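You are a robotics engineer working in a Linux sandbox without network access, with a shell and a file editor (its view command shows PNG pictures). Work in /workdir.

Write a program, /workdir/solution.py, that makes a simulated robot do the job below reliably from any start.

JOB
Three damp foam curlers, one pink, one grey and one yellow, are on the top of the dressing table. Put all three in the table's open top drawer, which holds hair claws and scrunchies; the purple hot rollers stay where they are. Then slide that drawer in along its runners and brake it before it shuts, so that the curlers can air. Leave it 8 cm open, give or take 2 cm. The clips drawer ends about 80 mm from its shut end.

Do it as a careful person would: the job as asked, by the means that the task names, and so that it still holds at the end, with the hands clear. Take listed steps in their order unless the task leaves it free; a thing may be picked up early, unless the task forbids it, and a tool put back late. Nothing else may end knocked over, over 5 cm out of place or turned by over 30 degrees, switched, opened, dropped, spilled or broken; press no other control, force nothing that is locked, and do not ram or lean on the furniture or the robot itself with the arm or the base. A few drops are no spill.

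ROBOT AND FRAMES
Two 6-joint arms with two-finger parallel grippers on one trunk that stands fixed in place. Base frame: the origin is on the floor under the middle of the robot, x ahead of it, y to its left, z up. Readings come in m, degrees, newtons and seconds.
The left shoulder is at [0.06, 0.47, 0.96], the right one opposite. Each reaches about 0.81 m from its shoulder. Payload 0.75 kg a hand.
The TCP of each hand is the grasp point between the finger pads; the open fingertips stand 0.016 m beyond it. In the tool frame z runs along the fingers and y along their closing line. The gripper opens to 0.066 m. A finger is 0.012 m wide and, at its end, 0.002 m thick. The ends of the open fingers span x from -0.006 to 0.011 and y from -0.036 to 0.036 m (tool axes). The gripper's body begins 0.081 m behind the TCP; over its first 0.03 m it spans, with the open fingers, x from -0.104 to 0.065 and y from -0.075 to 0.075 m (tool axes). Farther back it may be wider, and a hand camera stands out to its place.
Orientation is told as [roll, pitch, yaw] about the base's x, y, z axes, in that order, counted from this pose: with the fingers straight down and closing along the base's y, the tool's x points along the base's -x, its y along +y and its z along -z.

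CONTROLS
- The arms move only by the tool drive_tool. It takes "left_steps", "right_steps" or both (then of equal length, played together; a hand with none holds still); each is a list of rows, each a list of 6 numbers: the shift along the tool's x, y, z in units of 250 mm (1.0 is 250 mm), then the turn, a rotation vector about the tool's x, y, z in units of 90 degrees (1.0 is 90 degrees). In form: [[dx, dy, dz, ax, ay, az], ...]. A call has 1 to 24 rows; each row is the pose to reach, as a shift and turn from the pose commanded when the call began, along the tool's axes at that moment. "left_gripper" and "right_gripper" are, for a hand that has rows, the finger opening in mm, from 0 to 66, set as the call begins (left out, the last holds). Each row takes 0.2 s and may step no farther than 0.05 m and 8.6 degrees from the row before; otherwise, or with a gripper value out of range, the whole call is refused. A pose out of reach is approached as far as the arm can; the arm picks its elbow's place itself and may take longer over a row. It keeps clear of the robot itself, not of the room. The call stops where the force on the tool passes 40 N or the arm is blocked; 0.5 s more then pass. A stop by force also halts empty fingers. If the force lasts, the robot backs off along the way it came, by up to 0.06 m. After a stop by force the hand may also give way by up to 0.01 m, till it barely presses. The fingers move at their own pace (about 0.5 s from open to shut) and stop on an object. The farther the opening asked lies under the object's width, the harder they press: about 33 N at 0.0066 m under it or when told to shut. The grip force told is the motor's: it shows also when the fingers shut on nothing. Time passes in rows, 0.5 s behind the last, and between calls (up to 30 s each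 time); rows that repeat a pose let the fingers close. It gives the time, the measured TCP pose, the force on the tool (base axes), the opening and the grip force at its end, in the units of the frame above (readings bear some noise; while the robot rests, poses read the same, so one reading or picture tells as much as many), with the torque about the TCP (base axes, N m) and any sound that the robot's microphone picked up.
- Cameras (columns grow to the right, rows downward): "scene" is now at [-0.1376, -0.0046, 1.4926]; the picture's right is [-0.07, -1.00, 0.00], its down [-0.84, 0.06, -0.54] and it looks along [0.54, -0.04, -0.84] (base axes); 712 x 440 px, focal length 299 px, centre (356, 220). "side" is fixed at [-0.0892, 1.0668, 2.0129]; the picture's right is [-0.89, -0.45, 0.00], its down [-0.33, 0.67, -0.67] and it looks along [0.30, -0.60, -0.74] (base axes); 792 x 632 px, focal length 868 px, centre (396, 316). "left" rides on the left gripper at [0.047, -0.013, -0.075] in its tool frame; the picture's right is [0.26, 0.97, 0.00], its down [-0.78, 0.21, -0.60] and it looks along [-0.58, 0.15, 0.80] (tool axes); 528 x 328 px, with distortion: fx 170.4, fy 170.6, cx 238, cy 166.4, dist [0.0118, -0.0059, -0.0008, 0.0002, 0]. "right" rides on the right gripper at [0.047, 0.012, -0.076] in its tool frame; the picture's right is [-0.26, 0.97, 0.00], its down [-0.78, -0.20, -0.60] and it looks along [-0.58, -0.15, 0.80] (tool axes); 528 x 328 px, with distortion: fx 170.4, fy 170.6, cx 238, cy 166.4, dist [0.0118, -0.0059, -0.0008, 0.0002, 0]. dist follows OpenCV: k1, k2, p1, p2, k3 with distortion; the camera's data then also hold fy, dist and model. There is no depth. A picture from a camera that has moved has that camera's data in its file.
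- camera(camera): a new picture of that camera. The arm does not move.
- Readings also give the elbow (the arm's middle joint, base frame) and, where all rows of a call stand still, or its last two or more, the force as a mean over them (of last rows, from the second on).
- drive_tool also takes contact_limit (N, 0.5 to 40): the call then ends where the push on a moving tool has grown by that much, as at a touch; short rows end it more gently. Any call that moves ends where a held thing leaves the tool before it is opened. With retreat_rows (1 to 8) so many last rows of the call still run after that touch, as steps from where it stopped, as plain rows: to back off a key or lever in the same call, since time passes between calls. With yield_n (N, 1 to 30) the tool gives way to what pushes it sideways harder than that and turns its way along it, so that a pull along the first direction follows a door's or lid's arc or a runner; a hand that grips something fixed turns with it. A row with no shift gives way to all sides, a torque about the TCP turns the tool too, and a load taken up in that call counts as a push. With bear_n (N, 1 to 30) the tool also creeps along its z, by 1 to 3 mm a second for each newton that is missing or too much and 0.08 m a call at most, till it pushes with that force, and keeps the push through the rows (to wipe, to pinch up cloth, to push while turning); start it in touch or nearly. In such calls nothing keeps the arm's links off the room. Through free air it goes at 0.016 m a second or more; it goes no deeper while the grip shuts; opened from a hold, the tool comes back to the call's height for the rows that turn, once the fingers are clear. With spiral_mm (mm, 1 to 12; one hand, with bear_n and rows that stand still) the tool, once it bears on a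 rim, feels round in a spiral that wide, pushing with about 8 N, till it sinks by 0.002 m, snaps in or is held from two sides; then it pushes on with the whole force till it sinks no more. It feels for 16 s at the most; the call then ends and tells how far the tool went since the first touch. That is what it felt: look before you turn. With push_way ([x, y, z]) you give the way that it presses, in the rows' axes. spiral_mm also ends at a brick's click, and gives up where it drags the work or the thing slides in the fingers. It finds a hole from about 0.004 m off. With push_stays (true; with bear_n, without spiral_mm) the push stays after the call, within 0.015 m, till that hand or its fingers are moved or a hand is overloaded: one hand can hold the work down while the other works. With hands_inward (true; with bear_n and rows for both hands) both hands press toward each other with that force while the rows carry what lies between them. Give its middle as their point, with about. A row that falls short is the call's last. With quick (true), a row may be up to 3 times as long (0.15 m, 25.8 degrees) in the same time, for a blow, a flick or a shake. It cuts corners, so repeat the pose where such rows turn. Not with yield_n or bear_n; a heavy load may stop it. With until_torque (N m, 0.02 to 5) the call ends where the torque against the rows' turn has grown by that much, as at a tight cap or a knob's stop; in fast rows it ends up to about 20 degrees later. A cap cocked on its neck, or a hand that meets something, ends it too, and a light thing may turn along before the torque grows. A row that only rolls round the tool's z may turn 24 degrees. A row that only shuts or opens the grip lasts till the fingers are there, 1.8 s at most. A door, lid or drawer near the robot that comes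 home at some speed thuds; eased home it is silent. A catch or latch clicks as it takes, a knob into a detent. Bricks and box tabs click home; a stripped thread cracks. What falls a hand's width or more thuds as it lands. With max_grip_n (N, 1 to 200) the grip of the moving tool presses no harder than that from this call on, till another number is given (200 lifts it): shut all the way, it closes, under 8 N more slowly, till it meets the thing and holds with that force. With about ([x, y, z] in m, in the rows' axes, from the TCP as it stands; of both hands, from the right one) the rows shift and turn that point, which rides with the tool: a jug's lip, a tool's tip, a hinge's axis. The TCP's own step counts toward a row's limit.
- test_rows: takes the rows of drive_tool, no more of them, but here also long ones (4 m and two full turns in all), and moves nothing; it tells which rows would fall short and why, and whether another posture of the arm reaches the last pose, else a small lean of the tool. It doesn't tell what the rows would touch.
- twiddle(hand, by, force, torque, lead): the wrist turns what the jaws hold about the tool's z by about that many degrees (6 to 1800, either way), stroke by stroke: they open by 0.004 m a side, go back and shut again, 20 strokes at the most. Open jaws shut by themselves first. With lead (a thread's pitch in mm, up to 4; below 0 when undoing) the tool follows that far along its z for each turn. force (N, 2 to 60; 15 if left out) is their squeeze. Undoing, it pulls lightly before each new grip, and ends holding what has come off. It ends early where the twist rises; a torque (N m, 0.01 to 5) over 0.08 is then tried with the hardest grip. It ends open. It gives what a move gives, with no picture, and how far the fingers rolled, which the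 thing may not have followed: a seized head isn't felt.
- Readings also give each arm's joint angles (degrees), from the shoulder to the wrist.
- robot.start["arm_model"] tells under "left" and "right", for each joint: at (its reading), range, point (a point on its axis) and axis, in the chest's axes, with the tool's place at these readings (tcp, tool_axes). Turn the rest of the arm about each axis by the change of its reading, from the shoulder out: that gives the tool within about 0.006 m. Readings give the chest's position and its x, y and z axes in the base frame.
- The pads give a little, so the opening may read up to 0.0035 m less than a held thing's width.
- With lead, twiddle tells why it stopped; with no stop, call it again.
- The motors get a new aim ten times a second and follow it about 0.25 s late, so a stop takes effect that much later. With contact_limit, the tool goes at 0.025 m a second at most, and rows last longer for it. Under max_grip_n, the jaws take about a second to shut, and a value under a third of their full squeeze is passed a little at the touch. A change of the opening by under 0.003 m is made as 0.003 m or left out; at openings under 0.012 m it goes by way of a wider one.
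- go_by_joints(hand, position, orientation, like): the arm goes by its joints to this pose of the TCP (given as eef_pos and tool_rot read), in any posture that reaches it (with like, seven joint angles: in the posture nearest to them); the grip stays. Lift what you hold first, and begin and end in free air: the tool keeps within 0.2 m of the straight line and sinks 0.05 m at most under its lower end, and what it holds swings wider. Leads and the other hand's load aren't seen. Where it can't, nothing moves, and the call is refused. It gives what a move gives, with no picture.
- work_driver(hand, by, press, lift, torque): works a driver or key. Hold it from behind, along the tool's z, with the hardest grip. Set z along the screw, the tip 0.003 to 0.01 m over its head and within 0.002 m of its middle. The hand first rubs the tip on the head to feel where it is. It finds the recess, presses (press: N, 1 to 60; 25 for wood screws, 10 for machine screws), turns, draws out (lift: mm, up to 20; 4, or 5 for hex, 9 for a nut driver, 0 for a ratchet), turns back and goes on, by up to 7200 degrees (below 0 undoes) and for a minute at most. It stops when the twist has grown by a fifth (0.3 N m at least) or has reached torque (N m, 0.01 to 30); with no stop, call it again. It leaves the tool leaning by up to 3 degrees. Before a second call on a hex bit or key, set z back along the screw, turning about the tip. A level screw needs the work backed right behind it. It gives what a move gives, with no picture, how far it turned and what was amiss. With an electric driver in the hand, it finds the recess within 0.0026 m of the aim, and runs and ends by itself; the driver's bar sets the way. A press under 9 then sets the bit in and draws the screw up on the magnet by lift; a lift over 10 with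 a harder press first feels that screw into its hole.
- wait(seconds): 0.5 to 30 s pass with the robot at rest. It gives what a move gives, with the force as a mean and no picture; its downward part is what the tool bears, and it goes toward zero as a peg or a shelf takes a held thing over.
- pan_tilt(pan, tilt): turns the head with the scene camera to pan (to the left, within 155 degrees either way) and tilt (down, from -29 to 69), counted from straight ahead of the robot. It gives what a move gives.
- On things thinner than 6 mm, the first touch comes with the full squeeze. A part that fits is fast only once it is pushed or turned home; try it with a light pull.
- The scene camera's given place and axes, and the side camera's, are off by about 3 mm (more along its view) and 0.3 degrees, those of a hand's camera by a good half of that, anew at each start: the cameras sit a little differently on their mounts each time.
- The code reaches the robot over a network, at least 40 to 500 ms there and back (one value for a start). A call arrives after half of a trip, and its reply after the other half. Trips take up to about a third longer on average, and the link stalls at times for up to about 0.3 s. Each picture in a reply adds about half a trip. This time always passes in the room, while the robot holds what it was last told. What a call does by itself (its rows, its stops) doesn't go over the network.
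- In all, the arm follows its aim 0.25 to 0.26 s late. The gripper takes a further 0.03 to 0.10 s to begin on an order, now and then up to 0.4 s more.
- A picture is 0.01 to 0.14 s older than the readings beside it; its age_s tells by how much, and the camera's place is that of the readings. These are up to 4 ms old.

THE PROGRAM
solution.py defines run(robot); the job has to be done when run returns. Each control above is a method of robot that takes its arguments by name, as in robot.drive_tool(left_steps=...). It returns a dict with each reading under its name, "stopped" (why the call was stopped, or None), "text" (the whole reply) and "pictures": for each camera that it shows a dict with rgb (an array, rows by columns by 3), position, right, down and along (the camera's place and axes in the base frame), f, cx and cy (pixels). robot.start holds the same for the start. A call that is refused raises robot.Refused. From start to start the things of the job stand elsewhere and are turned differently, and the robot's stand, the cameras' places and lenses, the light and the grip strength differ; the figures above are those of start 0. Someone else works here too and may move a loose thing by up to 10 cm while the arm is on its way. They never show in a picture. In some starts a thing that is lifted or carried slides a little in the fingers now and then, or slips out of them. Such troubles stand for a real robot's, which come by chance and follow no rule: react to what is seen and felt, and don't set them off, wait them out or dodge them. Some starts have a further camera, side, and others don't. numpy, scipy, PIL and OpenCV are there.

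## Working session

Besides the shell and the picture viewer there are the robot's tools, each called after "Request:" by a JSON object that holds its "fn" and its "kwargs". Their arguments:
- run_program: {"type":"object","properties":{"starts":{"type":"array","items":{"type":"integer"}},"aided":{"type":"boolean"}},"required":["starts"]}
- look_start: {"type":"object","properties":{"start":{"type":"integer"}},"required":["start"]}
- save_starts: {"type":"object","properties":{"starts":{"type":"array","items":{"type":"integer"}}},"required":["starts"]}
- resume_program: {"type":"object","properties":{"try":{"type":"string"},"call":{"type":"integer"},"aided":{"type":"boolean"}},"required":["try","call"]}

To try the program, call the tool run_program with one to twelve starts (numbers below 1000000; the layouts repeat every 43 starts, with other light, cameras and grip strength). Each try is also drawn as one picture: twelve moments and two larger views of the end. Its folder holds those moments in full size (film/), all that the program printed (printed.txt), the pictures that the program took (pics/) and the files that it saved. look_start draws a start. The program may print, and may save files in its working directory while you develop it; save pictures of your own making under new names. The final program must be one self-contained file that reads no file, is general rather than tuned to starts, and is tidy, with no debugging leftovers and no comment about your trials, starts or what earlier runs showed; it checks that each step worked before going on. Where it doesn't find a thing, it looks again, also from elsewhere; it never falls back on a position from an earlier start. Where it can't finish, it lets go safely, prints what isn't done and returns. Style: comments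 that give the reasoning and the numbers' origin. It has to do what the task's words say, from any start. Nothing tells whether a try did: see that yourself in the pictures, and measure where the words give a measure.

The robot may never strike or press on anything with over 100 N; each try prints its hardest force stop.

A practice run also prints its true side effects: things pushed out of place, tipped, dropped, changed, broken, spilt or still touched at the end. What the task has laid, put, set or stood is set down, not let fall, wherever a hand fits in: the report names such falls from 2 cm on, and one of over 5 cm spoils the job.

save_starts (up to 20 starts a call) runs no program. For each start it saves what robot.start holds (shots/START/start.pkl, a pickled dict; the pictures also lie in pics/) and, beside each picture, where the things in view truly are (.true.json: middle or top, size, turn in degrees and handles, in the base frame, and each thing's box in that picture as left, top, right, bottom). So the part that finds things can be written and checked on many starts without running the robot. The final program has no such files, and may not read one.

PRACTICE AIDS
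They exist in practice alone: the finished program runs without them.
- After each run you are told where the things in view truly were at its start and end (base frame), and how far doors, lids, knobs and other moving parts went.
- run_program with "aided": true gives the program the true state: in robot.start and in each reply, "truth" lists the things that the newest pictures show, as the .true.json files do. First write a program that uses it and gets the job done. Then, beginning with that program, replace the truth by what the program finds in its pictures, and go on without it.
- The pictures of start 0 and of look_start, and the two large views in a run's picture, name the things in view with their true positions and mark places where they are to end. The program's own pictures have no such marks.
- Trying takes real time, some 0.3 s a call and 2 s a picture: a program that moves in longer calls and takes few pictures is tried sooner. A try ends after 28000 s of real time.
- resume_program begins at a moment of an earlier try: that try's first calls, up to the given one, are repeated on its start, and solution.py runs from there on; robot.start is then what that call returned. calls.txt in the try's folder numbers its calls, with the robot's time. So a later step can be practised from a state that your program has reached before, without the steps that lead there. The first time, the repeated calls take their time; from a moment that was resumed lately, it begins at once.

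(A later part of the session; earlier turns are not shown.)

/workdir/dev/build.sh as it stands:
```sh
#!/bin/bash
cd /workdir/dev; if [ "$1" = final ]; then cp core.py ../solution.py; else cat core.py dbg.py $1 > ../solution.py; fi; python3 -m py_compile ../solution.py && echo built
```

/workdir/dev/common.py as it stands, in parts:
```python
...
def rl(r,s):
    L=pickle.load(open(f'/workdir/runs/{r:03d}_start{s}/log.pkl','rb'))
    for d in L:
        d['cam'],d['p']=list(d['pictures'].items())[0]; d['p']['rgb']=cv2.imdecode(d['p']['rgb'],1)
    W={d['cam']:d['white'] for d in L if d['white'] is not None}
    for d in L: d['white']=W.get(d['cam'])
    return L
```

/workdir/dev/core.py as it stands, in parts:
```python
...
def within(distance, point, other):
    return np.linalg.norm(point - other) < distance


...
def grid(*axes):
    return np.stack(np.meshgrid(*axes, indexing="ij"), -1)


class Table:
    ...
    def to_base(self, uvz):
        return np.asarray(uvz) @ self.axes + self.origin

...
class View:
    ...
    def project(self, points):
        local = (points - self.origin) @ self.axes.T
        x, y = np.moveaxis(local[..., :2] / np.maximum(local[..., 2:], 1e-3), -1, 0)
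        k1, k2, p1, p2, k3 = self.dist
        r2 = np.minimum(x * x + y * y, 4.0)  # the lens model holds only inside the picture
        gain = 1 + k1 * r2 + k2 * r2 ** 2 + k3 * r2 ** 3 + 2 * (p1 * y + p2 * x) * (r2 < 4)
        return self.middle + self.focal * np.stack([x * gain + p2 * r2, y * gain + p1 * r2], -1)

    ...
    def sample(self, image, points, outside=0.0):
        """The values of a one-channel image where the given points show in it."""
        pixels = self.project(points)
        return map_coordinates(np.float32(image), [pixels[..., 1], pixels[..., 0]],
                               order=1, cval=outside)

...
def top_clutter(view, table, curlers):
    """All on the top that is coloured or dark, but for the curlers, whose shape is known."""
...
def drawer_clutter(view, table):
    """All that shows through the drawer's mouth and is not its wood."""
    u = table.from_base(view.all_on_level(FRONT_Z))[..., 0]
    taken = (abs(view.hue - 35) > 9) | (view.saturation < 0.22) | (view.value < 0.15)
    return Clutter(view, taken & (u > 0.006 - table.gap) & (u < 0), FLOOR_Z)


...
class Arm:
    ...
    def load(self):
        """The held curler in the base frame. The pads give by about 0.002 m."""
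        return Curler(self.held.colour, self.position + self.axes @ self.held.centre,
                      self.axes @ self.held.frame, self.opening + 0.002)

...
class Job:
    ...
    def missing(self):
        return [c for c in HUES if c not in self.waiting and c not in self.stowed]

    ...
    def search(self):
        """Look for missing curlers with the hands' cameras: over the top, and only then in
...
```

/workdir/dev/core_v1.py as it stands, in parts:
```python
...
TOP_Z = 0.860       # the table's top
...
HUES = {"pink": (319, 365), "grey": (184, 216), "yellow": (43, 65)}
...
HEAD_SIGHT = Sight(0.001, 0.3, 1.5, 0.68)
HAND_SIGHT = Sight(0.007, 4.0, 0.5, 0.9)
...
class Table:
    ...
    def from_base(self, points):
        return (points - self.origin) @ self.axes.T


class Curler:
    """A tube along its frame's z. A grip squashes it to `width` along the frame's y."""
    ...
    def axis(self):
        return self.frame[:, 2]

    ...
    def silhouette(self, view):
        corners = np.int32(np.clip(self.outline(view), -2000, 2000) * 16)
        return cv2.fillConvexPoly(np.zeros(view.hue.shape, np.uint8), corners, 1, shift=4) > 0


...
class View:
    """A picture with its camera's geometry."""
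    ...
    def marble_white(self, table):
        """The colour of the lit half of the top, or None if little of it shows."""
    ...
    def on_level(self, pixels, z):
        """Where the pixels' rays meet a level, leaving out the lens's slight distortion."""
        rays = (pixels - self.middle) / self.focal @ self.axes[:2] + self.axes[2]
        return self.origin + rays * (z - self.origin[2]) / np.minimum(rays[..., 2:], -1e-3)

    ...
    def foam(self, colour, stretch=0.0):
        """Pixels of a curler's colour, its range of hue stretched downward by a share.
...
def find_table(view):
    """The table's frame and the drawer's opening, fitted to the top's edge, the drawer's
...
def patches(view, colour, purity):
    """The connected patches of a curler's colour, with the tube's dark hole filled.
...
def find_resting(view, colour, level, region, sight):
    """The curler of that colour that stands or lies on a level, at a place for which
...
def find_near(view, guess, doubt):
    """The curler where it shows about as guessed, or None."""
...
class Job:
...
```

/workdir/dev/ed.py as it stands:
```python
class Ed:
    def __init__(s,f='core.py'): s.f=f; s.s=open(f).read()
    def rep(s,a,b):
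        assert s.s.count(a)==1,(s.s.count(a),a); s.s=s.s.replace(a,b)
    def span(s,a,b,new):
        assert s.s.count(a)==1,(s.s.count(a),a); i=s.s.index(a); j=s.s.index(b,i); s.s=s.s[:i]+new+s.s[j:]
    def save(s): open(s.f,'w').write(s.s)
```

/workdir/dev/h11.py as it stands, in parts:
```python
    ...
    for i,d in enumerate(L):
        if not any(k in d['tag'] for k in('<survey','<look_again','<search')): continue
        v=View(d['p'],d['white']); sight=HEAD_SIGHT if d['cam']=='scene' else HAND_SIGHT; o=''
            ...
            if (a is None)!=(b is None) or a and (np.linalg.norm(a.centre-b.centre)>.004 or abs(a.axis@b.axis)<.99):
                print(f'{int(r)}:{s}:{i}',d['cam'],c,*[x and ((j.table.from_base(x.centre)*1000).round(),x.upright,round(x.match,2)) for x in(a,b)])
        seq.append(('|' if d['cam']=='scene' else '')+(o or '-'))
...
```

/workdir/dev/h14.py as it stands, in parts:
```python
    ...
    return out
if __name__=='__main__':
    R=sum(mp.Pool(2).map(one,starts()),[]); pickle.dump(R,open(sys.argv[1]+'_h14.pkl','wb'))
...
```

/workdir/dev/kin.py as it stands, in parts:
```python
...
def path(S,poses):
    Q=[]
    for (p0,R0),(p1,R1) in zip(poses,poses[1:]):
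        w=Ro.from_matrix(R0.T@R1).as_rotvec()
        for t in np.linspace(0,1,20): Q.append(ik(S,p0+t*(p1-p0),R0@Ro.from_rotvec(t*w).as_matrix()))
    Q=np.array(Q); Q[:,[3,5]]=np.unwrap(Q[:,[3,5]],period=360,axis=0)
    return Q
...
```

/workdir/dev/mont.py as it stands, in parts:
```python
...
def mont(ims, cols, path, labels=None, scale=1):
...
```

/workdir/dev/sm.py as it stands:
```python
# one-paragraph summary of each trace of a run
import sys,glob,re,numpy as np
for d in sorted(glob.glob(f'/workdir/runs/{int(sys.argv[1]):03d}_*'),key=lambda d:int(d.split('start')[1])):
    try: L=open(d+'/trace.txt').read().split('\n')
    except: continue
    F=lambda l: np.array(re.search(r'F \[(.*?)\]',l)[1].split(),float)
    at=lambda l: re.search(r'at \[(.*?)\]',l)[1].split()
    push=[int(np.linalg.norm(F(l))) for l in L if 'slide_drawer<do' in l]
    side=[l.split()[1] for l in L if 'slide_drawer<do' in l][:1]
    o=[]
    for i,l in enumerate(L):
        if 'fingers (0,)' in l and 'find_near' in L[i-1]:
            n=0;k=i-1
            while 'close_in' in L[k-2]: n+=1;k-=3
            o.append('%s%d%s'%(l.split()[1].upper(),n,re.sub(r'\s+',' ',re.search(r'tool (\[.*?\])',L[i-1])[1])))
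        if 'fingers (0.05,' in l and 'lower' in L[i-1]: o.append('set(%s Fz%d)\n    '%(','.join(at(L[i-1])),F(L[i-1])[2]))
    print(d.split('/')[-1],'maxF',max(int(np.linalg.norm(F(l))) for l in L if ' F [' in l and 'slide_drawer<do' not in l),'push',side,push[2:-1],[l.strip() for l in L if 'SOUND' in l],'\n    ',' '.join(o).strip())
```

View /workdir/dev/v/a.png

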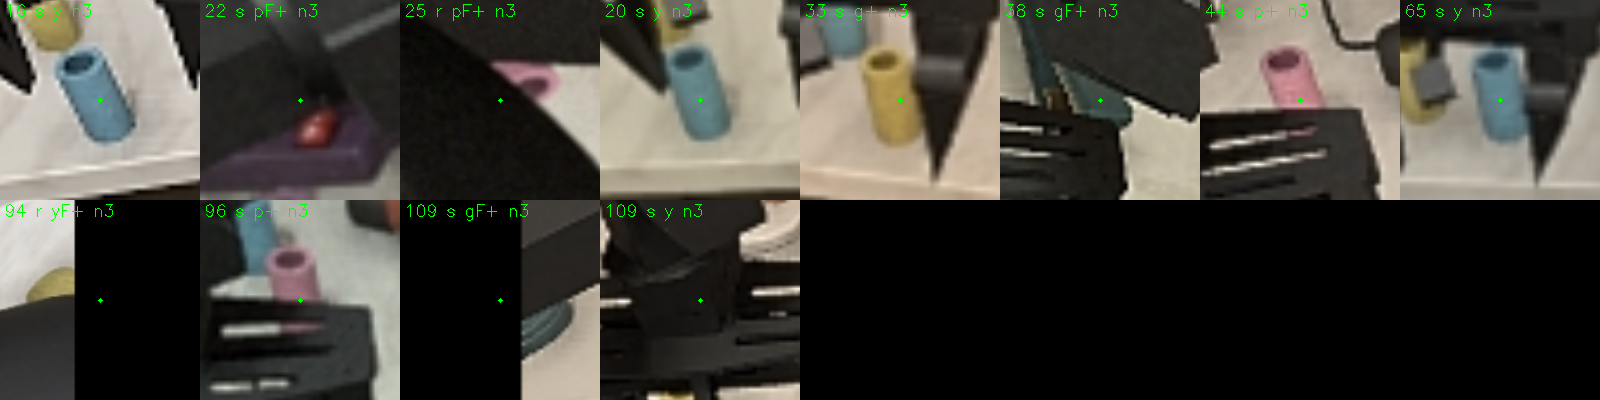

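```bash
cd /workdir/dev && cat > h16.py <<'EOF'
# brightness of coloured patches: true curlers against the straightener; and now vs. v1 on all run pictures
from common import *; from core import *
import core_v1,sys,multiprocessing as mp
class Q: pass
def one(f):
    r,s=f.split('/')[3].split('_start'); L=rl(int(r),int(s)); q=Q(); q.start=L[1]; j=Job(q); j.table=find_table(View(L[0]['p'])) or find_table(View(L[1]['p'])); W={}; out=[]
    for i,d in enumerate(L):
        if not any(k in d['tag'] for k in('<survey','<look_again','<search')): continue
        cam=d['cam']
        if W.get(cam) is None: W[cam]=View(d['p']).marble_white(j.table)
        v=View(d['p'],W[cam]); v1=core_v1.View(d['p'],d['white']); sight=HEAD_SIGHT if cam=='scene' else HAND_SIGHT; k='scene' if cam=='scene' else 'hand'
        for c in HUES:
            a,b=find_resting(v,c,TOP_Z,j.on_top,sight),core_v1.find_resting(v1,c,TOP_Z,j.on_top,sight)
            if a: out.append((k+c,np.median(v.value[a.silhouette(v)&v.foam(c,.36)])))
            if a and b: out+=[(k+'match',a.match),(k+'match1',b.match)]
            if (a is None)!=(b is None) or a and (np.linalg.norm(a.centre-b.centre)>.004 or abs(a.axis@b.axis)<.99):
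                print(f'{int(r)}:{s}:{i}',cam,c,*[x and ((j.table.from_base(x.centre)*1000).round().tolist(),bool(x.upright),float(round(x.match,2))) for x in(a,b)],flush=True)
        for p in patches(v,'grey',.55):
            u=j.table.from_base(v.on_level(np.argwhere(p).mean(0)[::-1],TOP_Z+.02))
            if .05<u[0]<.4 and -.35<u[1]<-.1 and p.sum()>50: out.append((k+'decoy',np.median(v.value[p])))
    return out
if __name__=='__main__':
    R=sum(mp.Pool(2).map(one,sorted(glob.glob('/workdir/runs/01[7-9]*/log.pkl')+glob.glob('/workdir/runs/02[0-9]*/log.pkl'))),[])
    for k in sorted({r[0] for r in R}): A=[r[1] for r in R if r[0]==k]; print(k,len(A),np.percentile(A,[0,1,10,50,90,100]).round(2))
EOF
time python3 h16.py
```

```text
17:77:7 left pink None ([36.0, 265.0, 889.0], True, 0.9)
17:23:89 right grey ([7.0, -170.0, 879.0], False, 0.94) ([12.0, -166.0, 872.0], False, 0.95)
19:4:2 left pink ([216.0, 328.0, 869.0], True, 0.95) ([212.0, 331.0, 873.0], True, 0.96)
19:4:13 left pink ([230.0, 314.0, 865.0], True, 0.95) ([217.0, 321.0, 872.0], True, 0.97)
20:101:2 left yellow ([93.0, 369.0, 889.0], True, 0.92) None
20:86:2 left grey ([174.0, 287.0, 879.0], False, 0.94) ([169.0, 287.0, 888.0], True, 0.92)
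20:86:8 left grey ([166.0, 288.0, 893.0], True, 0.95) ([170.0, 283.0, 889.0], True, 0.96)
20:86:19 left grey ([162.0, 287.0, 895.0], True, 0.97) ([166.0, 284.0, 891.0], True, 0.97)
20:96:1 scene grey ([224.0, 460.0, 891.0], True, 0.71) None
20:96:1 scene yellow ([102.0, 411.0, 891.0], True, 0.83) None
20:96:7 scene grey ([224.0, 457.0, 891.0], True, 0.76) None
20:96:7 scene yellow ([103.0, 411.0, 891.0], True, 0.86) None
20:96:14 scene grey ([224.0, 458.0, 891.0], True, 0.76) None
22:2207:5 left yellow ([133.0, 262.0, 889.0], True, 0.97) ([130.0, 265.0, 893.0], True, 0.97)
22:2207:12 left yellow ([128.0, 266.0, 894.0], True, 0.97) ([132.0, 264.0, 889.0], True, 0.97)
20:93:2 left pink ([140.0, 310.0, 884.0], True, 0.98) ([137.0, 311.0, 886.0], True, 0.97)
handdecoy 15 [0.22 0.22 0.25 0.38 0.64 0.75]
handgrey 87 [0.39 0.42 0.52 0.68 0.79 1.02]
handmatch 201 [0.92 0.93 0.95 0.97 0.98 0.99]
handmatch1 201 [0.92 0.93 0.95 0.97 0.98 0.99]
handpink 53 [0.45 0.48 0.54 0.65 0.79 0.87]
handyellow 62 [0.46 0.48 0.56 0.68 0.84 0.86]
scenedecoy 225 [0.31 0.32 0.35 0.38 0.39 0.41]
scenegrey 89 [0.35 0.5  0.73 0.79 0.86 0.91]
scenematch 221 [0.71 0.82 0.91 0.94 0.96 0.99]
scenematch1 221 [0.71 0.82 0.91 0.94 0.96 0.99]
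scenepink 69 [0.73 0.74 0.77 0.83 0.89 0.97]
sceneyellow 68 [0.69 0.7  0.74 0.82 0.88 0.95]
real	4m5.669s
user	7m56.543s
sys	0m0.521s
```

```bash
cd /workdir/dev && python3 - <<'EOF'
from ed import Ed
e=Ed()
e.span('# How a camera sees a curler:','\n# The arms, from','''# How a camera sees a curler: its errors in height (m) and tilt (degrees), its range (m), the
# least overlap with a curler's outline and the least brightness (the marble's is 1). The head
# camera has 10 pixels across a curler: it cannot judge height by size, and tells the grey
# curler (0.5 or more) from the straightener (0.4 or less) by brightness. A hand's camera has
# the arm's stated errors and shadow, but is near enough to know a tube by its shape.
Sight = namedtuple("Sight", "height tilt range match brightness")
HEAD_SIGHT = Sight(0.001, 0.3, 1.5, 0.68, 0.45)
HAND_SIGHT = Sight(0.007, 4.0, 0.5, 0.9, 0.0)
''')
e.rep('''        if not (within(sight.range, centre, view.origin) and region(centre) and 0.25 < size < 4):
''','''        if not (within(sight.range, centre, view.origin) and region(centre) and 0.25 < size < 4
                and np.median(view.value[patch]) > sight.brightness):
''')
e.rep('''        self.top = top_clutter(view, self.table, self.waiting.values())
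        self.floor = drawer_clutter(view, self.table)
        if not self.waiting and self.missing():
            self.search()
''','''        if not self.waiting and self.missing():
            self.search()
        self.top = top_clutter(view, self.table, self.waiting.values())
        self.floor = drawer_clutter(view, self.table)
''')
e.save()
EOF
cat h10.py; python3 - <<'EOF'
import pickle
R=pickle.load(open('/workdir/dev/core_h14.pkl','rb'))
print(sorted({(round(float(r[3]),2),r[0],r[1]) for r in R if r[3]>.1},reverse=True))
EOF
```

```text
# refit every logged find_near with the present code and with core_v1
from common import *; from core import *
import core_v1,sys
part=int(sys.argv[1]); R=[]
for f in (sorted(glob.glob('/workdir/runs/01[5689]*/log.pkl')+glob.glob('/workdir/runs/02[02-9]*/log.pkl')))[part::2]:
    r,s=f.split('/')[3].split('_start'); L=rl(int(r),int(s))
    for i,d in enumerate(L):
        if 'guess' not in d: continue
        v=View(d['p'],d['white']); g,doubt=d['guess']; G=Curler(g['colour'],g['centre'],g['frame'],g['width'])
        a,b=find_near(v,G,doubt),core_v1.find_near(v,G,doubt)
        if a is None or b is None: print(f'{int(r)}:{s}:{i}',d['tag'],a and round(a.match,2),b and round(b.match,2)); continue
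        ang=lambda p,q:np.degrees(np.arccos(min(1,p.axis@q.axis)))
        e=np.linalg.norm(a.centre-b.centre)*1000; R.append(a.match)
        if a.match<.86 or e>3 or ang(a,b)>4 or ang(a,G)>14: print(f'{int(r)}:{s}:{i}',d['tag'],'m %.2f %.2f'%(a.match,b.match),'d %.0f'%e,'ang new %.0f old %.0f'%(ang(a,G),ang(b,G)))
print(len(R),np.percentile(R,[1,10,50]))
[(0.57, 96, 'scene'), (0.55, 500087, 'left'), (0.48, 500007, 'scene'), (0.37, 500034, 'left'), (0.35, 500108, 'left'), (0.34, 39, 'left'), (0.33, 500027, 'left'), (0.33, 500002, 'scene'), (0.33, 500001, 'left'), (0.32, 500060, 'left'), (0.32, 500053, 'scene'), (0.3, 500103, 'scene'), (0.17, 500044, 'left'), (0.17, 500039, 'left'), (0.17, 500032, 'left'), (0.15, 500034, 'scene'), (0.15, 23, 'left'), (0.11, 500093, 'scene')]
```

```bash
cd /workdir/dev && cat > h17.py <<'EOF'
# refit every logged find_near with the present code (own white) and with core_v1
from common import *; from core import *
import core_v1,sys,multiprocessing as mp
def one(f):
    r,s=f.split('/')[3].split('_start'); L=rl(int(r),int(s)); t=find_table(View(L[0]['p'])) or find_table(View(L[1]['p'])); W={}; R=[]
    for i,d in enumerate(L):
        cam=d['cam']
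        if W.get(cam) is None and i: W[cam]=View(d['p']).marble_white(t)
        if 'guess' not in d: continue
        v=View(d['p'],W[cam]); g,doubt=d['guess']; G=Curler(g['colour'],g['centre'],g['frame'],g['width'])
        a,b=find_near(v,G,doubt),core_v1.find_near(core_v1.View(d['p'],d['white']),G,doubt)
        if a is None or b is None: print(f'{int(r)}:{s}:{i}',d['tag'],a and round(a.match,2),b and round(b.match,2)); continue
        ang=lambda p,q:np.degrees(np.arccos(min(1,p.axis@q.axis)))
        e=np.linalg.norm(a.centre-b.centre)*1000; R.append((a.match,b.match))
        if a.match<.84 or e>3 or ang(a,b)>5 or ang(a,G)>16: print(f'{int(r)}:{s}:{i}',d['tag'],'m %.2f %.2f'%(a.match,b.match),'d %.0f'%e,'ang new %.0f old %.0f'%(ang(a,G),ang(b,G)))
    return R
if __name__=='__main__':
    R=sum(mp.Pool(2).map(one,sorted(glob.glob('/workdir/runs/01[89]*/log.pkl')+glob.glob('/workdir/runs/02[0-9]*/log.pkl'))),[])
    print(len(R),np.percentile(R,[0,1,10,50],axis=0).T.round(2))
EOF
time python3 h17.py; ./build.sh
```

```text
20:100:3 look<close_in None None
20:100:21 look<take_from 0.96 None
20:100:22 look<take_from m 0.95 0.89 d 27 ang new 4 old 33
20:100:23 look<close_in m 0.89 0.83 d 5 ang new 8 old 5
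20:100:24 look<close_in m 0.95 0.95 d 0 ang new 21 old 21
20:100:25 look<take_from m 0.95 0.88 d 29 ang new 5 old 31
20:100:26 look<take_from m 0.96 0.96 d 0 ang new 23 old 23
20:101:6 look<take_from m 0.93 0.89 d 16 ang new 4 old 9
20:81:34 look<close_in m 0.96 0.96 d 4 ang new 1 old 1
20:86:3 look<close_in m 0.98 0.97 d 3 ang new 2 old 0
22:2207:27 look<take_from m 0.90 0.90 d 3 ang new 4 old 5
18:4:16 look<line_up m 0.81 0.81 d 0 ang new 1 old 2
18:4:25 look<close_in m 0.96 0.97 d 4 ang new 2 old 2
18:4:26 look<close_in m 0.97 0.99 d 6 ang new 2 old 3
20:105:9 look<close_in None None
20:89:11 look<line_up m 0.77 0.77 d 0 ang new 4 old 4
20:93:11 look<line_up m 0.83 0.83 d 1 ang new 4 old 9
390 [[0.77 0.89 0.95 0.97]
 [0.77 0.85 0.94 0.97]]
built
real	0m34.863s
user	1m7.010s
sys	0m0.268s
```

Request:
{"fn": "run_program", "kwargs": {"starts": [96,500087,500007,500034,500108,500002,500053,500103]}}

```text
start 96: the program ran to its end; ended at 188 s after 131 calls; force stops 0; side effects: none; picture: runs/029_start96/film.png
truly, at the start (base frame, m): foam curler middle [0.423, 0.471, 0.891], turned -65.0 degrees; clips drawer top [0.555, 0.271, 0.665], turned -52.0 degrees; foam curler middle [0.334, 0.624, 0.891], turned 131.0 degrees; foam curler middle [0.393, 0.73, 0.891], turned 48.0 degrees; clips drawer middle [0.501, 0.229, 0.699], slid to 0.21 (shut 0.0, open 0.385); makeup brush middle [0.481, 0.351, 0.866], turned -52.0 degrees; hair dryer middle [0.635, 0.497, 0.885], turned 118.0 degrees; hair dryer switch middle [0.666, 0.453, 0.911], slid to -0.0 (shut 0.0, open 0.016); nail polish cap middle [0.615, 0.229, 0.902], turned -52.0 degrees; nail polish bottle middle [0.615, 0.229, 0.879], turned -52.0 degrees; lipstick cap middle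 [0.287, 0.76, 0.911], turned -52.0 degrees; mirror light key middle [0.512, 0.748, 0.878], slid to -0.0 (shut 0.0, open 0.002); rechargeable battery middle [0.216, 0.704, 0.867], turned -52.0 degrees; makeup mirror head middle [0.525, 0.832, 1.06], turned to 0.0 degrees (shut 0.0, open 40.0); lipstick middle [0.287, 0.76, 0.875], turned -52.0 degrees; battery cover middle [0.467, 0.787, 0.894], turned to -0.0 degrees (shut 0.0, open 100.0)
truly, at the end (base frame, m): foam curler middle [0.556, 0.26, 0.696], turned -113.0 degrees; foam curler middle [0.51, 0.298, 0.693], turned 90.0 degrees; foam curler middle [0.588, 0.221, 0.696], turned -38.0 degrees; clips drawer middle [0.601, 0.307, 0.699], slid to 0.0834 (shut 0.0, open 0.385); lipstick cap middle [0.287, 0.76, 0.911], turned -52.0 degrees; rechargeable battery middle [0.216, 0.704, 0.867], turned -52.0 degrees; lipstick middle [0.287, 0.76, 0.875], turned -52.0 degrees; hot roller middle [0.16, 0.825, 0.891], turned -52.0 degrees; makeup mirror head middle [0.525, 0.832, 1.06], turned to 0.0 degrees (shut 0.0, open 40.0); battery cover middle [0.467, 0.787, 0.894], turned to -0.0 degrees (shut 0.0, open 100.0); mirror light key middle [0.512, 0.748, 0.878], slid to -0.0 (shut 0.0, open 0.002); hot roller middle [0.116, 0.88, 0.891], turned -52.0 degrees; hot roller switch middle [0.231, 0.92, 0.897], turned to -8.0 degrees (shut -8.0, open 8.0); lighted makeup mirror middle [0.5, 0.813, 0.945], turned -52.0 degrees; hot roller lid middle [0.273, 1.003, 0.955], turned to -0.0 degrees (shut 0.0, open 105.0); makeup brush middle [0.481, 0.351, 0.866], turned -52.0 degrees
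truly, parts that move: clips drawer slides from 0 (shut) to 385 (open) mm: 210 at the start, 83.4 to 210 on the way, 83.4 at the end; hair dryer switch slides from 0 (shut) to 16 (open) mm: -0 at the start, -0 to -0 on the way, -0 at the end; mirror light key slides from 0 (shut) to 2 (open) mm: -0 at the start, -0 to -0 on the way, -0 at the end; makeup mirror head turns from 0 (shut) to 40 (open) degrees: 0 at the start, 0 to 0 on the way, 0 at the end; battery cover turns from 0 (shut) to 100 (open) degrees: -0 at the start, -0 to -0 on the way, -0 at the end; hot roller switch turns from -8 (shut) to 8 (open) degrees: -8 at the start, -8 to -8 on the way, -8 at the end; hot roller lid turns from 0 (shut) to 105 (open) degrees: -0 at the start, -0 to -0 on the way, -0 at the end; hair claw jaw turns from 0 (shut) to 42 (open) degrees: -0 at the start, -0 to -0 on the way, -0 at the end
Done: the curlers are in the drawer, 83 mm open.

start 500087: the program ran to its end; ended at 367 s after 195 calls; force stops 0; side effects: none; picture: runs/029_start500087/film.png
truly, at the start (base frame, m): foam curler middle [0.701, 0.138, 0.891], turned 22.0 degrees; clips drawer top [0.566, -0.16, 0.665], turned -94.0 degrees; foam curler middle [0.576, 0.235, 0.891], turned 80.0 degrees; foam curler middle [0.656, 0.306, 0.891], turned -97.0 degrees; clips drawer middle [0.498, -0.155, 0.699], slid to 0.21 (shut 0.0, open 0.385); makeup brush middle [0.565, -0.051, 0.866], turned -94.0 degrees; nail polish cap middle [0.582, -0.231, 0.902], turned -94.0 degrees; nail polish bottle middle [0.582, -0.231, 0.879], turned -94.0 degrees; scrunchie middle [0.387, -0.072, 0.675], turned -96.0 degrees; hair claw jaw middle [0.367, 0.02, 0.68], turned to -0.0 degrees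 (shut 0.0, open 42.0); hair claw middle [0.385, 0.017, 0.688], turned -99.0 degrees; scrunchie middle [0.377, -0.173, 0.675], turned -91.0 degrees; hair claw jaw middle [0.426, 0.014, 0.68], turned to -0.0 degrees (shut 0.0, open 42.0); hair claw middle [0.444, 0.014, 0.688], turned -93.0 degrees; scrunchie middle [0.487, -0.079, 0.675], turned -98.0 degrees
truly, at the end (base frame, m): 
truly, parts that move: clips drawer slides from 0 (shut) to 385 (open) mm: 210 at the start, 86.2 to 210 on the way, 86.2 at the end; hair claw jaw turns from 0 (shut) to 42 (open) degrees: -0 at the start, -0 to -0 on the way, -0 at the end; hair claw jaw turns from 0 (shut) to 42 (open) degrees: -0 at the start, -0 to -0 on the way, -0 at the end; wax warmer dial turns from 0 (shut) to 180 (open) degrees: 0 at the start, 0 to 0 on the way, 0 at the end; battery cover turns from 0 (shut) to 100 (open) degrees: -0 at the start, -0 to -0 on the way, -0 at the end; mirror light key slides from 0 (shut) to 2 (open) mm: -0 at the start, -0 to -0 on the way, -0 at the end; hot roller switch turns from -8 (shut) to 8 (open) degrees: -8 at the start, -8 to -8 on the way, -8 at the end; hair claw jaw turns from 0 (shut) to 42 (open) degrees: -0 at the start, -0 to -0 on the way, -0 at the end
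Done: the curlers are in the drawer, 80 mm open.

start 500007: the program ran to its end; ended at 416 s after 195 calls; force stops 0; side effects: none; picture: runs/029_start500007/film.png
truly, at the start (base frame, m): foam curler middle [0.559, 0.237, 0.891], turned -116.0 degrees; clips drawer top [0.545, -0.188, 0.665], turned -90.0 degrees; foam curler middle [0.527, 0.154, 0.891], turned 81.0 degrees; foam curler middle [0.684, 0.156, 0.891], turned -91.0 degrees; clips drawer middle [0.477, -0.188, 0.699], slid to 0.21 (shut 0.0, open 0.385); nail polish cap middle [0.566, -0.258, 0.902], turned -90.0 degrees; nail polish bottle middle [0.566, -0.258, 0.879], turned -90.0 degrees; hot roller middle [0.574, 0.632, 0.891], turned -90.0 degrees; powder compact lid middle [0.563, 0.762, 0.875], turned to -0.0 degrees (shut 0.0, open 125.0); powder compact middle [0.563, 0.762, 0.866], turned -76.0 degrees; makeup brush middle [0.536, -0.079, 0.866], turned -90.0 degrees; hot roller middle [0.574, 0.562, 0.891], turned -90.0 degrees; hot roller middle [0.574, 0.492, 0.891], turned -90.0 degrees; steamer key middle [0.701, 0.801, 0.922], slid to -0.0 (shut 0.0, open 0.002); straightener jaw middle [0.659, -0.417, 0.905], turned to 10.0 degrees (shut 0.0, open 10.0); scrunchie middle [0.358, -0.216, 0.675], turned -86.0 degrees
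truly, at the end (base frame, m): 
truly, parts that move: clips drawer slides from 0 (shut) to 385 (open) mm: 210 at the start, 83.3 to 210 on the way, 83.3 at the end; powder compact lid turns from 0 (shut) to 125 (open) degrees: -0 at the start, -0 to -0 on the way, -0 at the end; steamer key slides from 0 (shut) to 2 (open) mm: -0 at the start, -0 to -0 on the way, -0 at the end; straightener jaw turns from 0 (shut) to 10 (open) degrees: 10 at the start, 10 to 10 on the way, 10 at the end; hair claw jaw turns from 0 (shut) to 42 (open) degrees: -0 at the start, -0 to -0 on the way, -0 at the end; battery cover turns from 0 (shut) to 100 (open) degrees: -0 at the start, -0 to -0 on the way, -0 at the end; mirror light key slides from 0 (shut) to 2 (open) mm: -0 at the start, -0 to -0 on the way, -0 at the end; hair claw jaw turns from 0 (shut) to 42 (open) degrees: -0 at the start, -0 to -0 on the way, -0 at the end
Done: the curlers are in the drawer, 81 mm open.

start 500034: the program ran to its end; ended at 331 s after 153 calls; force stops 0; side effects: none; picture: runs/029_start500034/film.png
truly, at the start (base frame, m): foam curler middle [0.682, 0.402, 0.891], turned -164.0 degrees; clips drawer top [0.547, 0.046, 0.665], turned -88.0 degrees; foam curler middle [0.529, 0.522, 0.891], turned 97.0 degrees; foam curler middle [0.636, 0.549, 0.891], turned -175.0 degrees; clips drawer middle [0.479, 0.043, 0.699], slid to 0.21 (shut 0.0, open 0.385); hairbrush middle [0.565, -0.424, 0.88], turned -84.0 degrees; wax warmer dial middle [0.673, -0.467, 0.904], turned to 0.0 degrees (shut 0.0, open 180.0); rechargeable battery middle [0.524, 0.595, 0.867], turned -88.0 degrees; lipstick cap middle [0.614, 0.599, 0.911], turned -88.0 degrees; wax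 warmer middle [0.755, -0.436, 0.912], turned -88.0 degrees; wax warmer lid middle [0.788, -0.434, 0.975], turned to -0.0 degrees (shut 0.0, open 105.0); lipstick middle [0.614, 0.599, 0.875], turned -88.0 degrees; straightener jaw middle [0.67, -0.179, 0.905], turned to 10.0 degrees (shut 0.0, open 10.0); makeup brush middle [0.533, 0.154, 0.866], turned -88.0 degrees; hot roller middle [0.548, 0.727, 0.891], turned -88.0 degrees
truly, at the end (base frame, m): foam curler middle [0.537, 0.09, 0.69], turned 110.0 degrees; foam curler middle [0.55, -0.028, 0.696], turned -31.0 degrees; foam curler middle [0.548, 0.039, 0.696], turned 90.0 degrees; clips drawer middle [0.606, 0.048, 0.699], slid to 0.0829 (shut 0.0, open 0.385); rechargeable battery middle [0.524, 0.595, 0.867], turned -88.0 degrees; hot roller middle [0.548, 0.727, 0.891], turned -88.0 degrees; lipstick cap middle [0.614, 0.599, 0.911], turned -87.0 degrees; hot roller middle [0.545, 0.796, 0.891], turned -88.0 degrees; hairbrush middle [0.565, -0.424, 0.88], turned -84.0 degrees; lipstick middle [0.614, 0.599, 0.875], turned -87.0 degrees
truly, parts that move: clips drawer slides from 0 (shut) to 385 (open) mm: 210 at the start, 82.9 to 210 on the way, 82.9 at the end; wax warmer dial turns from 0 (shut) to 180 (open) degrees: 0 at the start, 0 to 0 on the way, 0 at the end; wax warmer lid turns from 0 (shut) to 105 (open) degrees: -0 at the start, -0 to -0 on the way, -0 at the end; straightener jaw turns from 0 (shut) to 10 (open) degrees: 10 at the start, 10 to 10 on the way, 10 at the end; mirror light key slides from 0 (shut) to 2 (open) mm: -0 at the start, -0 to -0 on the way, -0 at the end; battery cover turns from 0 (shut) to 100 (open) degrees: -0 at the start, -0 to -0 on the way, -0 at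 the end; makeup mirror head turns from 0 (shut) to 40 (open) degrees: 0 at the start, 0 to 0 on the way, 0 at the end; hair dryer switch slides from 0 (shut) to 16 (open) mm: -0 at the start, -0 to -0 on the way, -0 at the end
Done: the curlers are in the drawer, 81 mm open.

start 500108: the program ran to its end; ended at 390 s after 192 calls; force stops 0; side effects: none; picture: runs/029_start500108/film.png
truly, at the start (base frame, m): foam curler middle [0.612, 0.19, 0.891], turned -99.0 degrees; clips drawer top [0.619, -0.08, 0.665], turned -88.0 degrees; foam curler middle [0.615, 0.378, 0.891], turned 98.0 degrees; foam curler middle [0.599, 0.311, 0.891], turned 93.0 degrees; clips drawer middle [0.55, -0.083, 0.699], slid to 0.21 (shut 0.0, open 0.385); makeup brush middle [0.605, 0.028, 0.866], turned -88.0 degrees; nail polish cap middle [0.643, -0.149, 0.902], turned -88.0 degrees; rechargeable battery middle [0.597, 0.469, 0.867], turned -88.0 degrees; nail polish bottle middle [0.643, -0.149, 0.879], turned -88.0 degrees; scrunchie middle [0.43, -0.014, 0.675], turned -90.0 degrees; hair claw jaw middle [0.4, 0.075, 0.68], turned to -0.0 degrees (shut 0.0, open 42.0); scrunchie middle [0.433, -0.116, 0.675], turned -84.0 degrees; hair claw middle [0.418, 0.074, 0.688], turned -92.0 degrees; hair claw jaw middle [0.459, 0.076, 0.68], turned to -0.0 degrees (shut 0.0, open 42.0)
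truly, at the end (base frame, m): foam curler middle [0.624, -0.069, 0.696], turned 66.0 degrees; foam curler middle [0.622, 0.017, 0.696], turned -66.0 degrees; foam curler middle [0.628, -0.132, 0.696], turned -67.0 degrees; clips drawer middle [0.682, -0.078, 0.699], slid to 0.0786 (shut 0.0, open 0.385); hot roller middle [0.621, 0.601, 0.891], turned -88.0 degrees; hot roller middle [0.619, 0.67, 0.891], turned -88.0 degrees
truly, parts that move: clips drawer slides from 0 (shut) to 385 (open) mm: 210 at the start, 78.6 to 210 on the way, 78.6 at the end; hair claw jaw turns from 0 (shut) to 42 (open) degrees: -0 at the start, -0 to -0 on the way, -0 at the end; hair claw jaw turns from 0 (shut) to 42 (open) degrees: -0 at the start, -0 to -0 on the way, -0 at the end; hair dryer switch slides from 0 (shut) to 16 (open) mm: -0 at the start, -0 to -0 on the way, -0 at the end; mirror light key slides from 0 (shut) to 2 (open) mm: -0 at the start, -0 to -0 on the way, -0 at the end; battery cover turns from 0 (shut) to 100 (open) degrees: -0 at the start, -0 to -0 on the way, -0 at the end; hair claw jaw turns from 0 (shut) to 42 (open) degrees: -0 at the start, -0 to -0 on the way, -0 at the end; hair claw jaw turns from 0 (shut) to 42 (open) degrees: -0 at the start, -0 to -0 on the way, -0 at the end
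Done: the curlers are in the drawer, 79 mm open.

start 500002: the program ran to its end; ended at 320 s after 192 calls; force stops 0; side effects: none; picture: runs/029_start500002/film.png
truly, at the start (base frame, m): foam curler middle [0.625, 0.123, 0.891], turned -55.0 degrees; clips drawer top [0.565, -0.217, 0.665], turned -95.0 degrees; foam curler middle [0.559, 0.161, 0.891], turned 2.0 degrees; foam curler middle [0.685, 0.261, 0.891], turned -101.0 degrees; clips drawer middle [0.497, -0.211, 0.699], slid to 0.21 (shut 0.0, open 0.385); nail polish cap middle [0.581, -0.288, 0.902], turned -95.0 degrees; nail polish bottle middle [0.581, -0.288, 0.879], turned -95.0 degrees; makeup brush middle [0.565, -0.108, 0.866], turned -95.0 degrees; powder compact lid middle [0.664, 0.728, 0.875], turned to -0.0 degrees (shut 0.0, open 125.0); hot roller middle [0.664, 0.598, 0.891], turned -95.0 degrees; powder compact middle [0.664, 0.728, 0.866], turned -81.0 degrees; hot roller middle [0.658, 0.528, 0.891], turned -95.0 degrees; scrunchie middle [0.377, -0.229, 0.675], turned -91.0 degrees; scrunchie middle [0.387, -0.128, 0.675], turned -97.0 degrees; hair claw jaw middle [0.387, -0.342, 0.68], turned to -0.0 degrees (shut 0.0, open 42.0); hair claw middle [0.405, -0.345, 0.688], turned -103.0 degrees
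truly, at the end (base frame, m): foam curler middle [0.572, -0.227, 0.696], turned 19.0 degrees; foam curler middle [0.576, -0.186, 0.696], turned -32.0 degrees; foam curler middle [0.568, -0.277, 0.696], turned 116.0 degrees; clips drawer middle [0.631, -0.222, 0.699], slid to 0.0758 (shut 0.0, open 0.385); hairbrush middle [0.524, -0.685, 0.88], turned -92.0 degrees
truly, parts that move: clips drawer slides from 0 (shut) to 385 (open) mm: 210 at the start, 75.8 to 210 on the way, 75.8 at the end; powder compact lid turns from 0 (shut) to 125 (open) degrees: -0 at the start, -0 to -0 on the way, -0 at the end; hair claw jaw turns from 0 (shut) to 42 (open) degrees: -0 at the start, -0 to -0 on the way, -0 at the end; straightener jaw turns from 0 (shut) to 10 (open) degrees: 10 at the start, 10 to 10 on the way, 10 at the end; battery cover turns from 0 (shut) to 100 (open) degrees: -0 at the start, -0 to -0 on the way, -0 at the end; mirror light key slides from 0 (shut) to 2 (open) mm: -0 at the start, -0 to -0 on the way, -0 at the end; hair claw jaw turns from 0 (shut) to 42 (open) degrees: -0 at the start, -0 to -0 on the way, -0 at the end; hair claw jaw turns from 0 (shut) to 42 (open) degrees: -0 at the start, -0 to -0 on the way, -0 at the end
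Done: the curlers are in the drawer, 75 mm open.

start 500053: the program ran to its end; ended at 335 s after 203 calls; force stops 0; side effects: none; picture: runs/029_start500053/film.png
truly, at the start (base frame, m): foam curler middle [0.644, 0.134, 0.891], turned 106.0 degrees; clips drawer top [0.592, -0.137, 0.665], turned -94.0 degrees; foam curler middle [0.691, 0.254, 0.891], turned -84.0 degrees; foam curler middle [0.722, 0.171, 0.891], turned -102.0 degrees; clips drawer middle [0.524, -0.133, 0.699], slid to 0.21 (shut 0.0, open 0.385); nail polish cap middle [0.608, -0.209, 0.902], turned -94.0 degrees; makeup brush middle [0.59, -0.028, 0.866], turned -94.0 degrees; nail polish bottle middle [0.608, -0.209, 0.879], turned -94.0 degrees
truly, at the end (base frame, m): foam curler middle [0.591, -0.104, 0.696], turned -119.0 degrees; foam curler middle [0.591, -0.195, 0.696], turned 73.0 degrees; foam curler middle [0.592, -0.15, 0.696], turned 107.0 degrees; clips drawer middle [0.652, -0.141, 0.699], slid to 0.0812 (shut 0.0, open 0.385); hairbrush middle [0.559, -0.606, 0.88], turned -91.0 degrees
truly, parts that move: clips drawer slides from 0 (shut) to 385 (open) mm: 210 at the start, 81.2 to 210 on the way, 81.2 at the end; battery cover turns from 0 (shut) to 100 (open) degrees: -0 at the start, -0 to -0 on the way, -0 at the end; mirror light key slides from 0 (shut) to 2 (open) mm: -0 at the start, -0 to -0 on the way, -0 at the end; makeup mirror head turns from 0 (shut) to 40 (open) degrees: 0 at the start, 0 to 0 on the way, 0 at the end; hot roller switch turns from -8 (shut) to 8 (open) degrees: -8 at the start, -8 to -8 on the way, -8 at the end; hair dryer switch slides from 0 (shut) to 16 (open) mm: -0 at the start, -0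 to -0 on the way, -0 at the end; hair claw jaw turns from 0 (shut) to 42 (open) degrees: -0 at the start, -0 to -0 on the way, -0 at the end; hair claw jaw turns from 0 (shut) to 42 (open) degrees: -0 at the start, -0 to -0 on the way, -0 at the end
Trying again: the yellow curler is not before the left hand.
Done: the curlers are in the drawer, 79 mm open.

start 500103: the program ran to its end; ended at 302 s after 191 calls; force stops 0; side effects: none; picture: runs/029_start500103/film.png
truly, at the start (base frame, m): foam curler middle [0.754, 0.249, 0.891], turned -81.0 degrees; clips drawer top [0.597, -0.102, 0.665], turned -90.0 degrees; foam curler middle [0.56, 0.203, 0.891], turned 84.0 degrees; foam curler middle [0.654, 0.19, 0.891], turned -86.0 degrees; clips drawer middle [0.528, -0.102, 0.699], slid to 0.21 (shut 0.0, open 0.385); hot roller middle [0.621, 0.718, 0.891], turned -90.0 degrees; hot roller middle [0.622, 0.648, 0.891], turned -90.0 degrees; powder compact lid middle [0.61, 0.848, 0.875], turned to -0.0 degrees (shut 0.0, open 125.0); nail polish cap middle [0.618, -0.172, 0.902], turned -90.0 degrees; makeup brush middle [0.587, 0.007, 0.866], turned -90.0 degrees; powder compact middle [0.61, 0.848, 0.866], turned -76.0 degrees; hot roller middle [0.622, 0.578, 0.891], turned -90.0 degrees; nail polish bottle middle [0.618, -0.172, 0.879], turned -90.0 degrees; scrunchie middle [0.41, -0.131, 0.675], turned -86.0 degrees; scrunchie middle [0.411, -0.029, 0.675], turned -92.0 degrees; hair claw jaw middle [0.43, -0.242, 0.68], turned to -0.0 degrees (shut 0.0, open 42.0)
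truly, at the end (base frame, m): foam curler middle [0.601, -0.154, 0.696], turned 63.0 degrees; foam curler middle [0.588, -0.06, 0.696], turned 29.0 degrees; foam curler middle [0.6, -0.11, 0.696], turned 61.0 degrees; clips drawer middle [0.659, -0.101, 0.699], slid to 0.0788 (shut 0.0, open 0.385); hairbrush middle [0.597, -0.572, 0.88], turned -87.0 degrees; hot roller middle [0.622, 0.578, 0.891], turned -90.0 degrees; hot roller middle [0.622, 0.648, 0.891], turned -90.0 degrees
truly, parts that move: clips drawer slides from 0 (shut) to 385 (open) mm: 210 at the start, 78.8 to 210.1 on the way, 78.8 at the end; powder compact lid turns from 0 (shut) to 125 (open) degrees: -0 at the start, -0 to -0 on the way, -0 at the end; hair claw jaw turns from 0 (shut) to 42 (open) degrees: -0 at the start, -0 to -0 on the way, -0 at the end; mirror light key slides from 0 (shut) to 2 (open) mm: -0 at the start, -0 to -0 on the way, -0 at the end; battery cover turns from 0 (shut) to 100 (open) degrees: -0 at the start, -0 to -0 on the way, -0 at the end; hair claw jaw turns from 0 (shut) to 42 (open) degrees: -0 at the start, -0 to -0 on the way, -0 at the end; hair claw jaw turns from 0 (shut) to 42 (open) degrees: -0 at the start, -0 to -0 on the way, -0 at the end; hair claw jaw turns from 0 (shut) to 42 (open) degrees: -0 at the start, -0 to -0 on the way, -0 at the end
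Trying again: the grey curler is not before the left hand.
Done: the curlers are in the drawer, 78 mm open.
```

```bash
cd /workdir/dev && cat > en.py <<'EOF'
# last survey and last picture of every try of a run, from the pics folder
import sys; from common import *; from core import *; from mont import mont
ims=[];lab=[]
for d in sorted(glob.glob(f'/workdir/runs/{int(sys.argv[1]):03d}_*'),key=os.path.getmtime):
    F=sorted(glob.glob(d+'/pics/*_scene.png'))
    def pic(f): p=json.load(open(f[:-4]+'.json')); p['rgb']=cv2.imread(f)[...,::-1]; return p
    for f in F[::-1]:
        t=find_table(View(pic(f)))
        if t and t.opening>.19 and (View(pic(f)).sample(View(pic(f)).value,t.to_base(grid([-.19],np.linspace(-.19,.19,30),[.823]).reshape(-1,3)))>.3).all(): break
    for g in (f,F[-1]):
        p=pic(g); x,y=View(p).project(t.to_base([-.02,.1,.82])); k=1.7
        ims.append(cv2.warpAffine(p['rgb'],np.array([[k,0,200-k*x],[0,k,125-k*y]]),(400,250))); lab.append(d.split('start')[1])
mont(ims,4,'v/a.png',lab)
EOF
time python3 en.py 29; python3 sm.py 29
```

```text
029_start96 maxF 27 push ['l'] [10, 13, 18, 20, 11, 16, 6, 19, 10, 21] [] 
     L3[ 4.7 0.6 12.3] set(-71,11,703 Fz11)
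     L4[ 7.9 -0.3 10.8] set(-72,-35,708 Fz7)
     L3[ 5.2 -0.4 9.5] set(-72,-85,707 Fz8)
029_start500002 maxF 28 push ['r'] [14, 14, 11, 9, 21, 21, 7, 15, 10, 19, 17] [] 
     L3[ 6.6 -1.1 11.9] R3[-1.3 -2.5 17.2] set(-72,27,711 Fz7)
     L3[13.5 -1.2 9.8] R3[ 2. -3. 15.5] set(-71,-8,712 Fz8)
     L3[12.7 0.2 8.8] R3[ 0.7 -2.2 14.8] set(-74,-53,711 Fz7)
029_start500007 maxF 35 push ['r'] [7, 13, 8, 13, 10, 17, 17, 8, 12, 10, 3, 7, 11] [] 
     L3[ 9.5 -0.7 11.1] R3[ 1.2 -2.4 16.6] set(-70,30,710 Fz6)
     L3[10.6 -0.4 10.8] R3[ 0.4 -1.6 16.5] set(-70,-8,712 Fz8)
     L3[12.1 -2.4 9.1] R3[ 0.7 -0.9 15.1] set(-69,-48,711 Fz11)
029_start500034 maxF 28 push ['l'] [15, 15, 7, 14, 12, 32, 18, 10, 19, 27, 26] [] 
     L3[ 7.7 2. 11.8] set(-71,16,711 Fz10)
     L3[9.5 0.1 8.5] set(-69,-30,707 Fz8)
     L3[15.5 -1. 5.1] R3[ 1. -1.3 16.8] set(-70,-62,713 Fz7)
029_start500053 maxF 31 push ['r'] [17, 19, 9, 11, 15, 27, 16, 16, 16, 20, 19] [] 
     L3[10.5 0.1 11.2] R4[3.8 3.5 9.1] set(-70,39,701 Fz4)
     L3[14.9 0.1 4.4] R3[ 0.6 2.4 12.3] set(-72,-9,708 Fz6)
     L3[13.4 0.6 7.4] R3[ 0.9 0.5 14.4] set(-70,-58,710 Fz6)
029_start500087 maxF 29 push ['r'] [9, 11, 10, 18, 12, 21, 20, 8, 17, 14, 9, 10, 20] [] 
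     L3[ 9.2 1. 12.3] R3[ 2.5 -2. 14.5] set(-74,39,709 Fz8)
     L3[10.5 1.7 13.8] R3[ 2.4 -1.4 14.7] set(-73,2,710 Fz9)
     L3[12. 1. 9.6] R3[ 0.2 -1.2 13.8] set(-74,-45,709 Fz9)
real	0m59.306s
user	0m57.855s
sys	0m0.812s
Traceback (most recent call last):
  File "/workdir/dev/sm.py", line 15, in <module>
    o.append('%s%d%s'%(l.split()[1].upper(),n,re.sub(r'\s+',' ',re.search(r'tool (\[.*?\])',L[i-1])[1])))
                                                                ~~~~~~~~~~~~~~~~~~~~~~~~~~~~~~~~~~~^^^
TypeError: 'NoneType' object is not subscriptable
```

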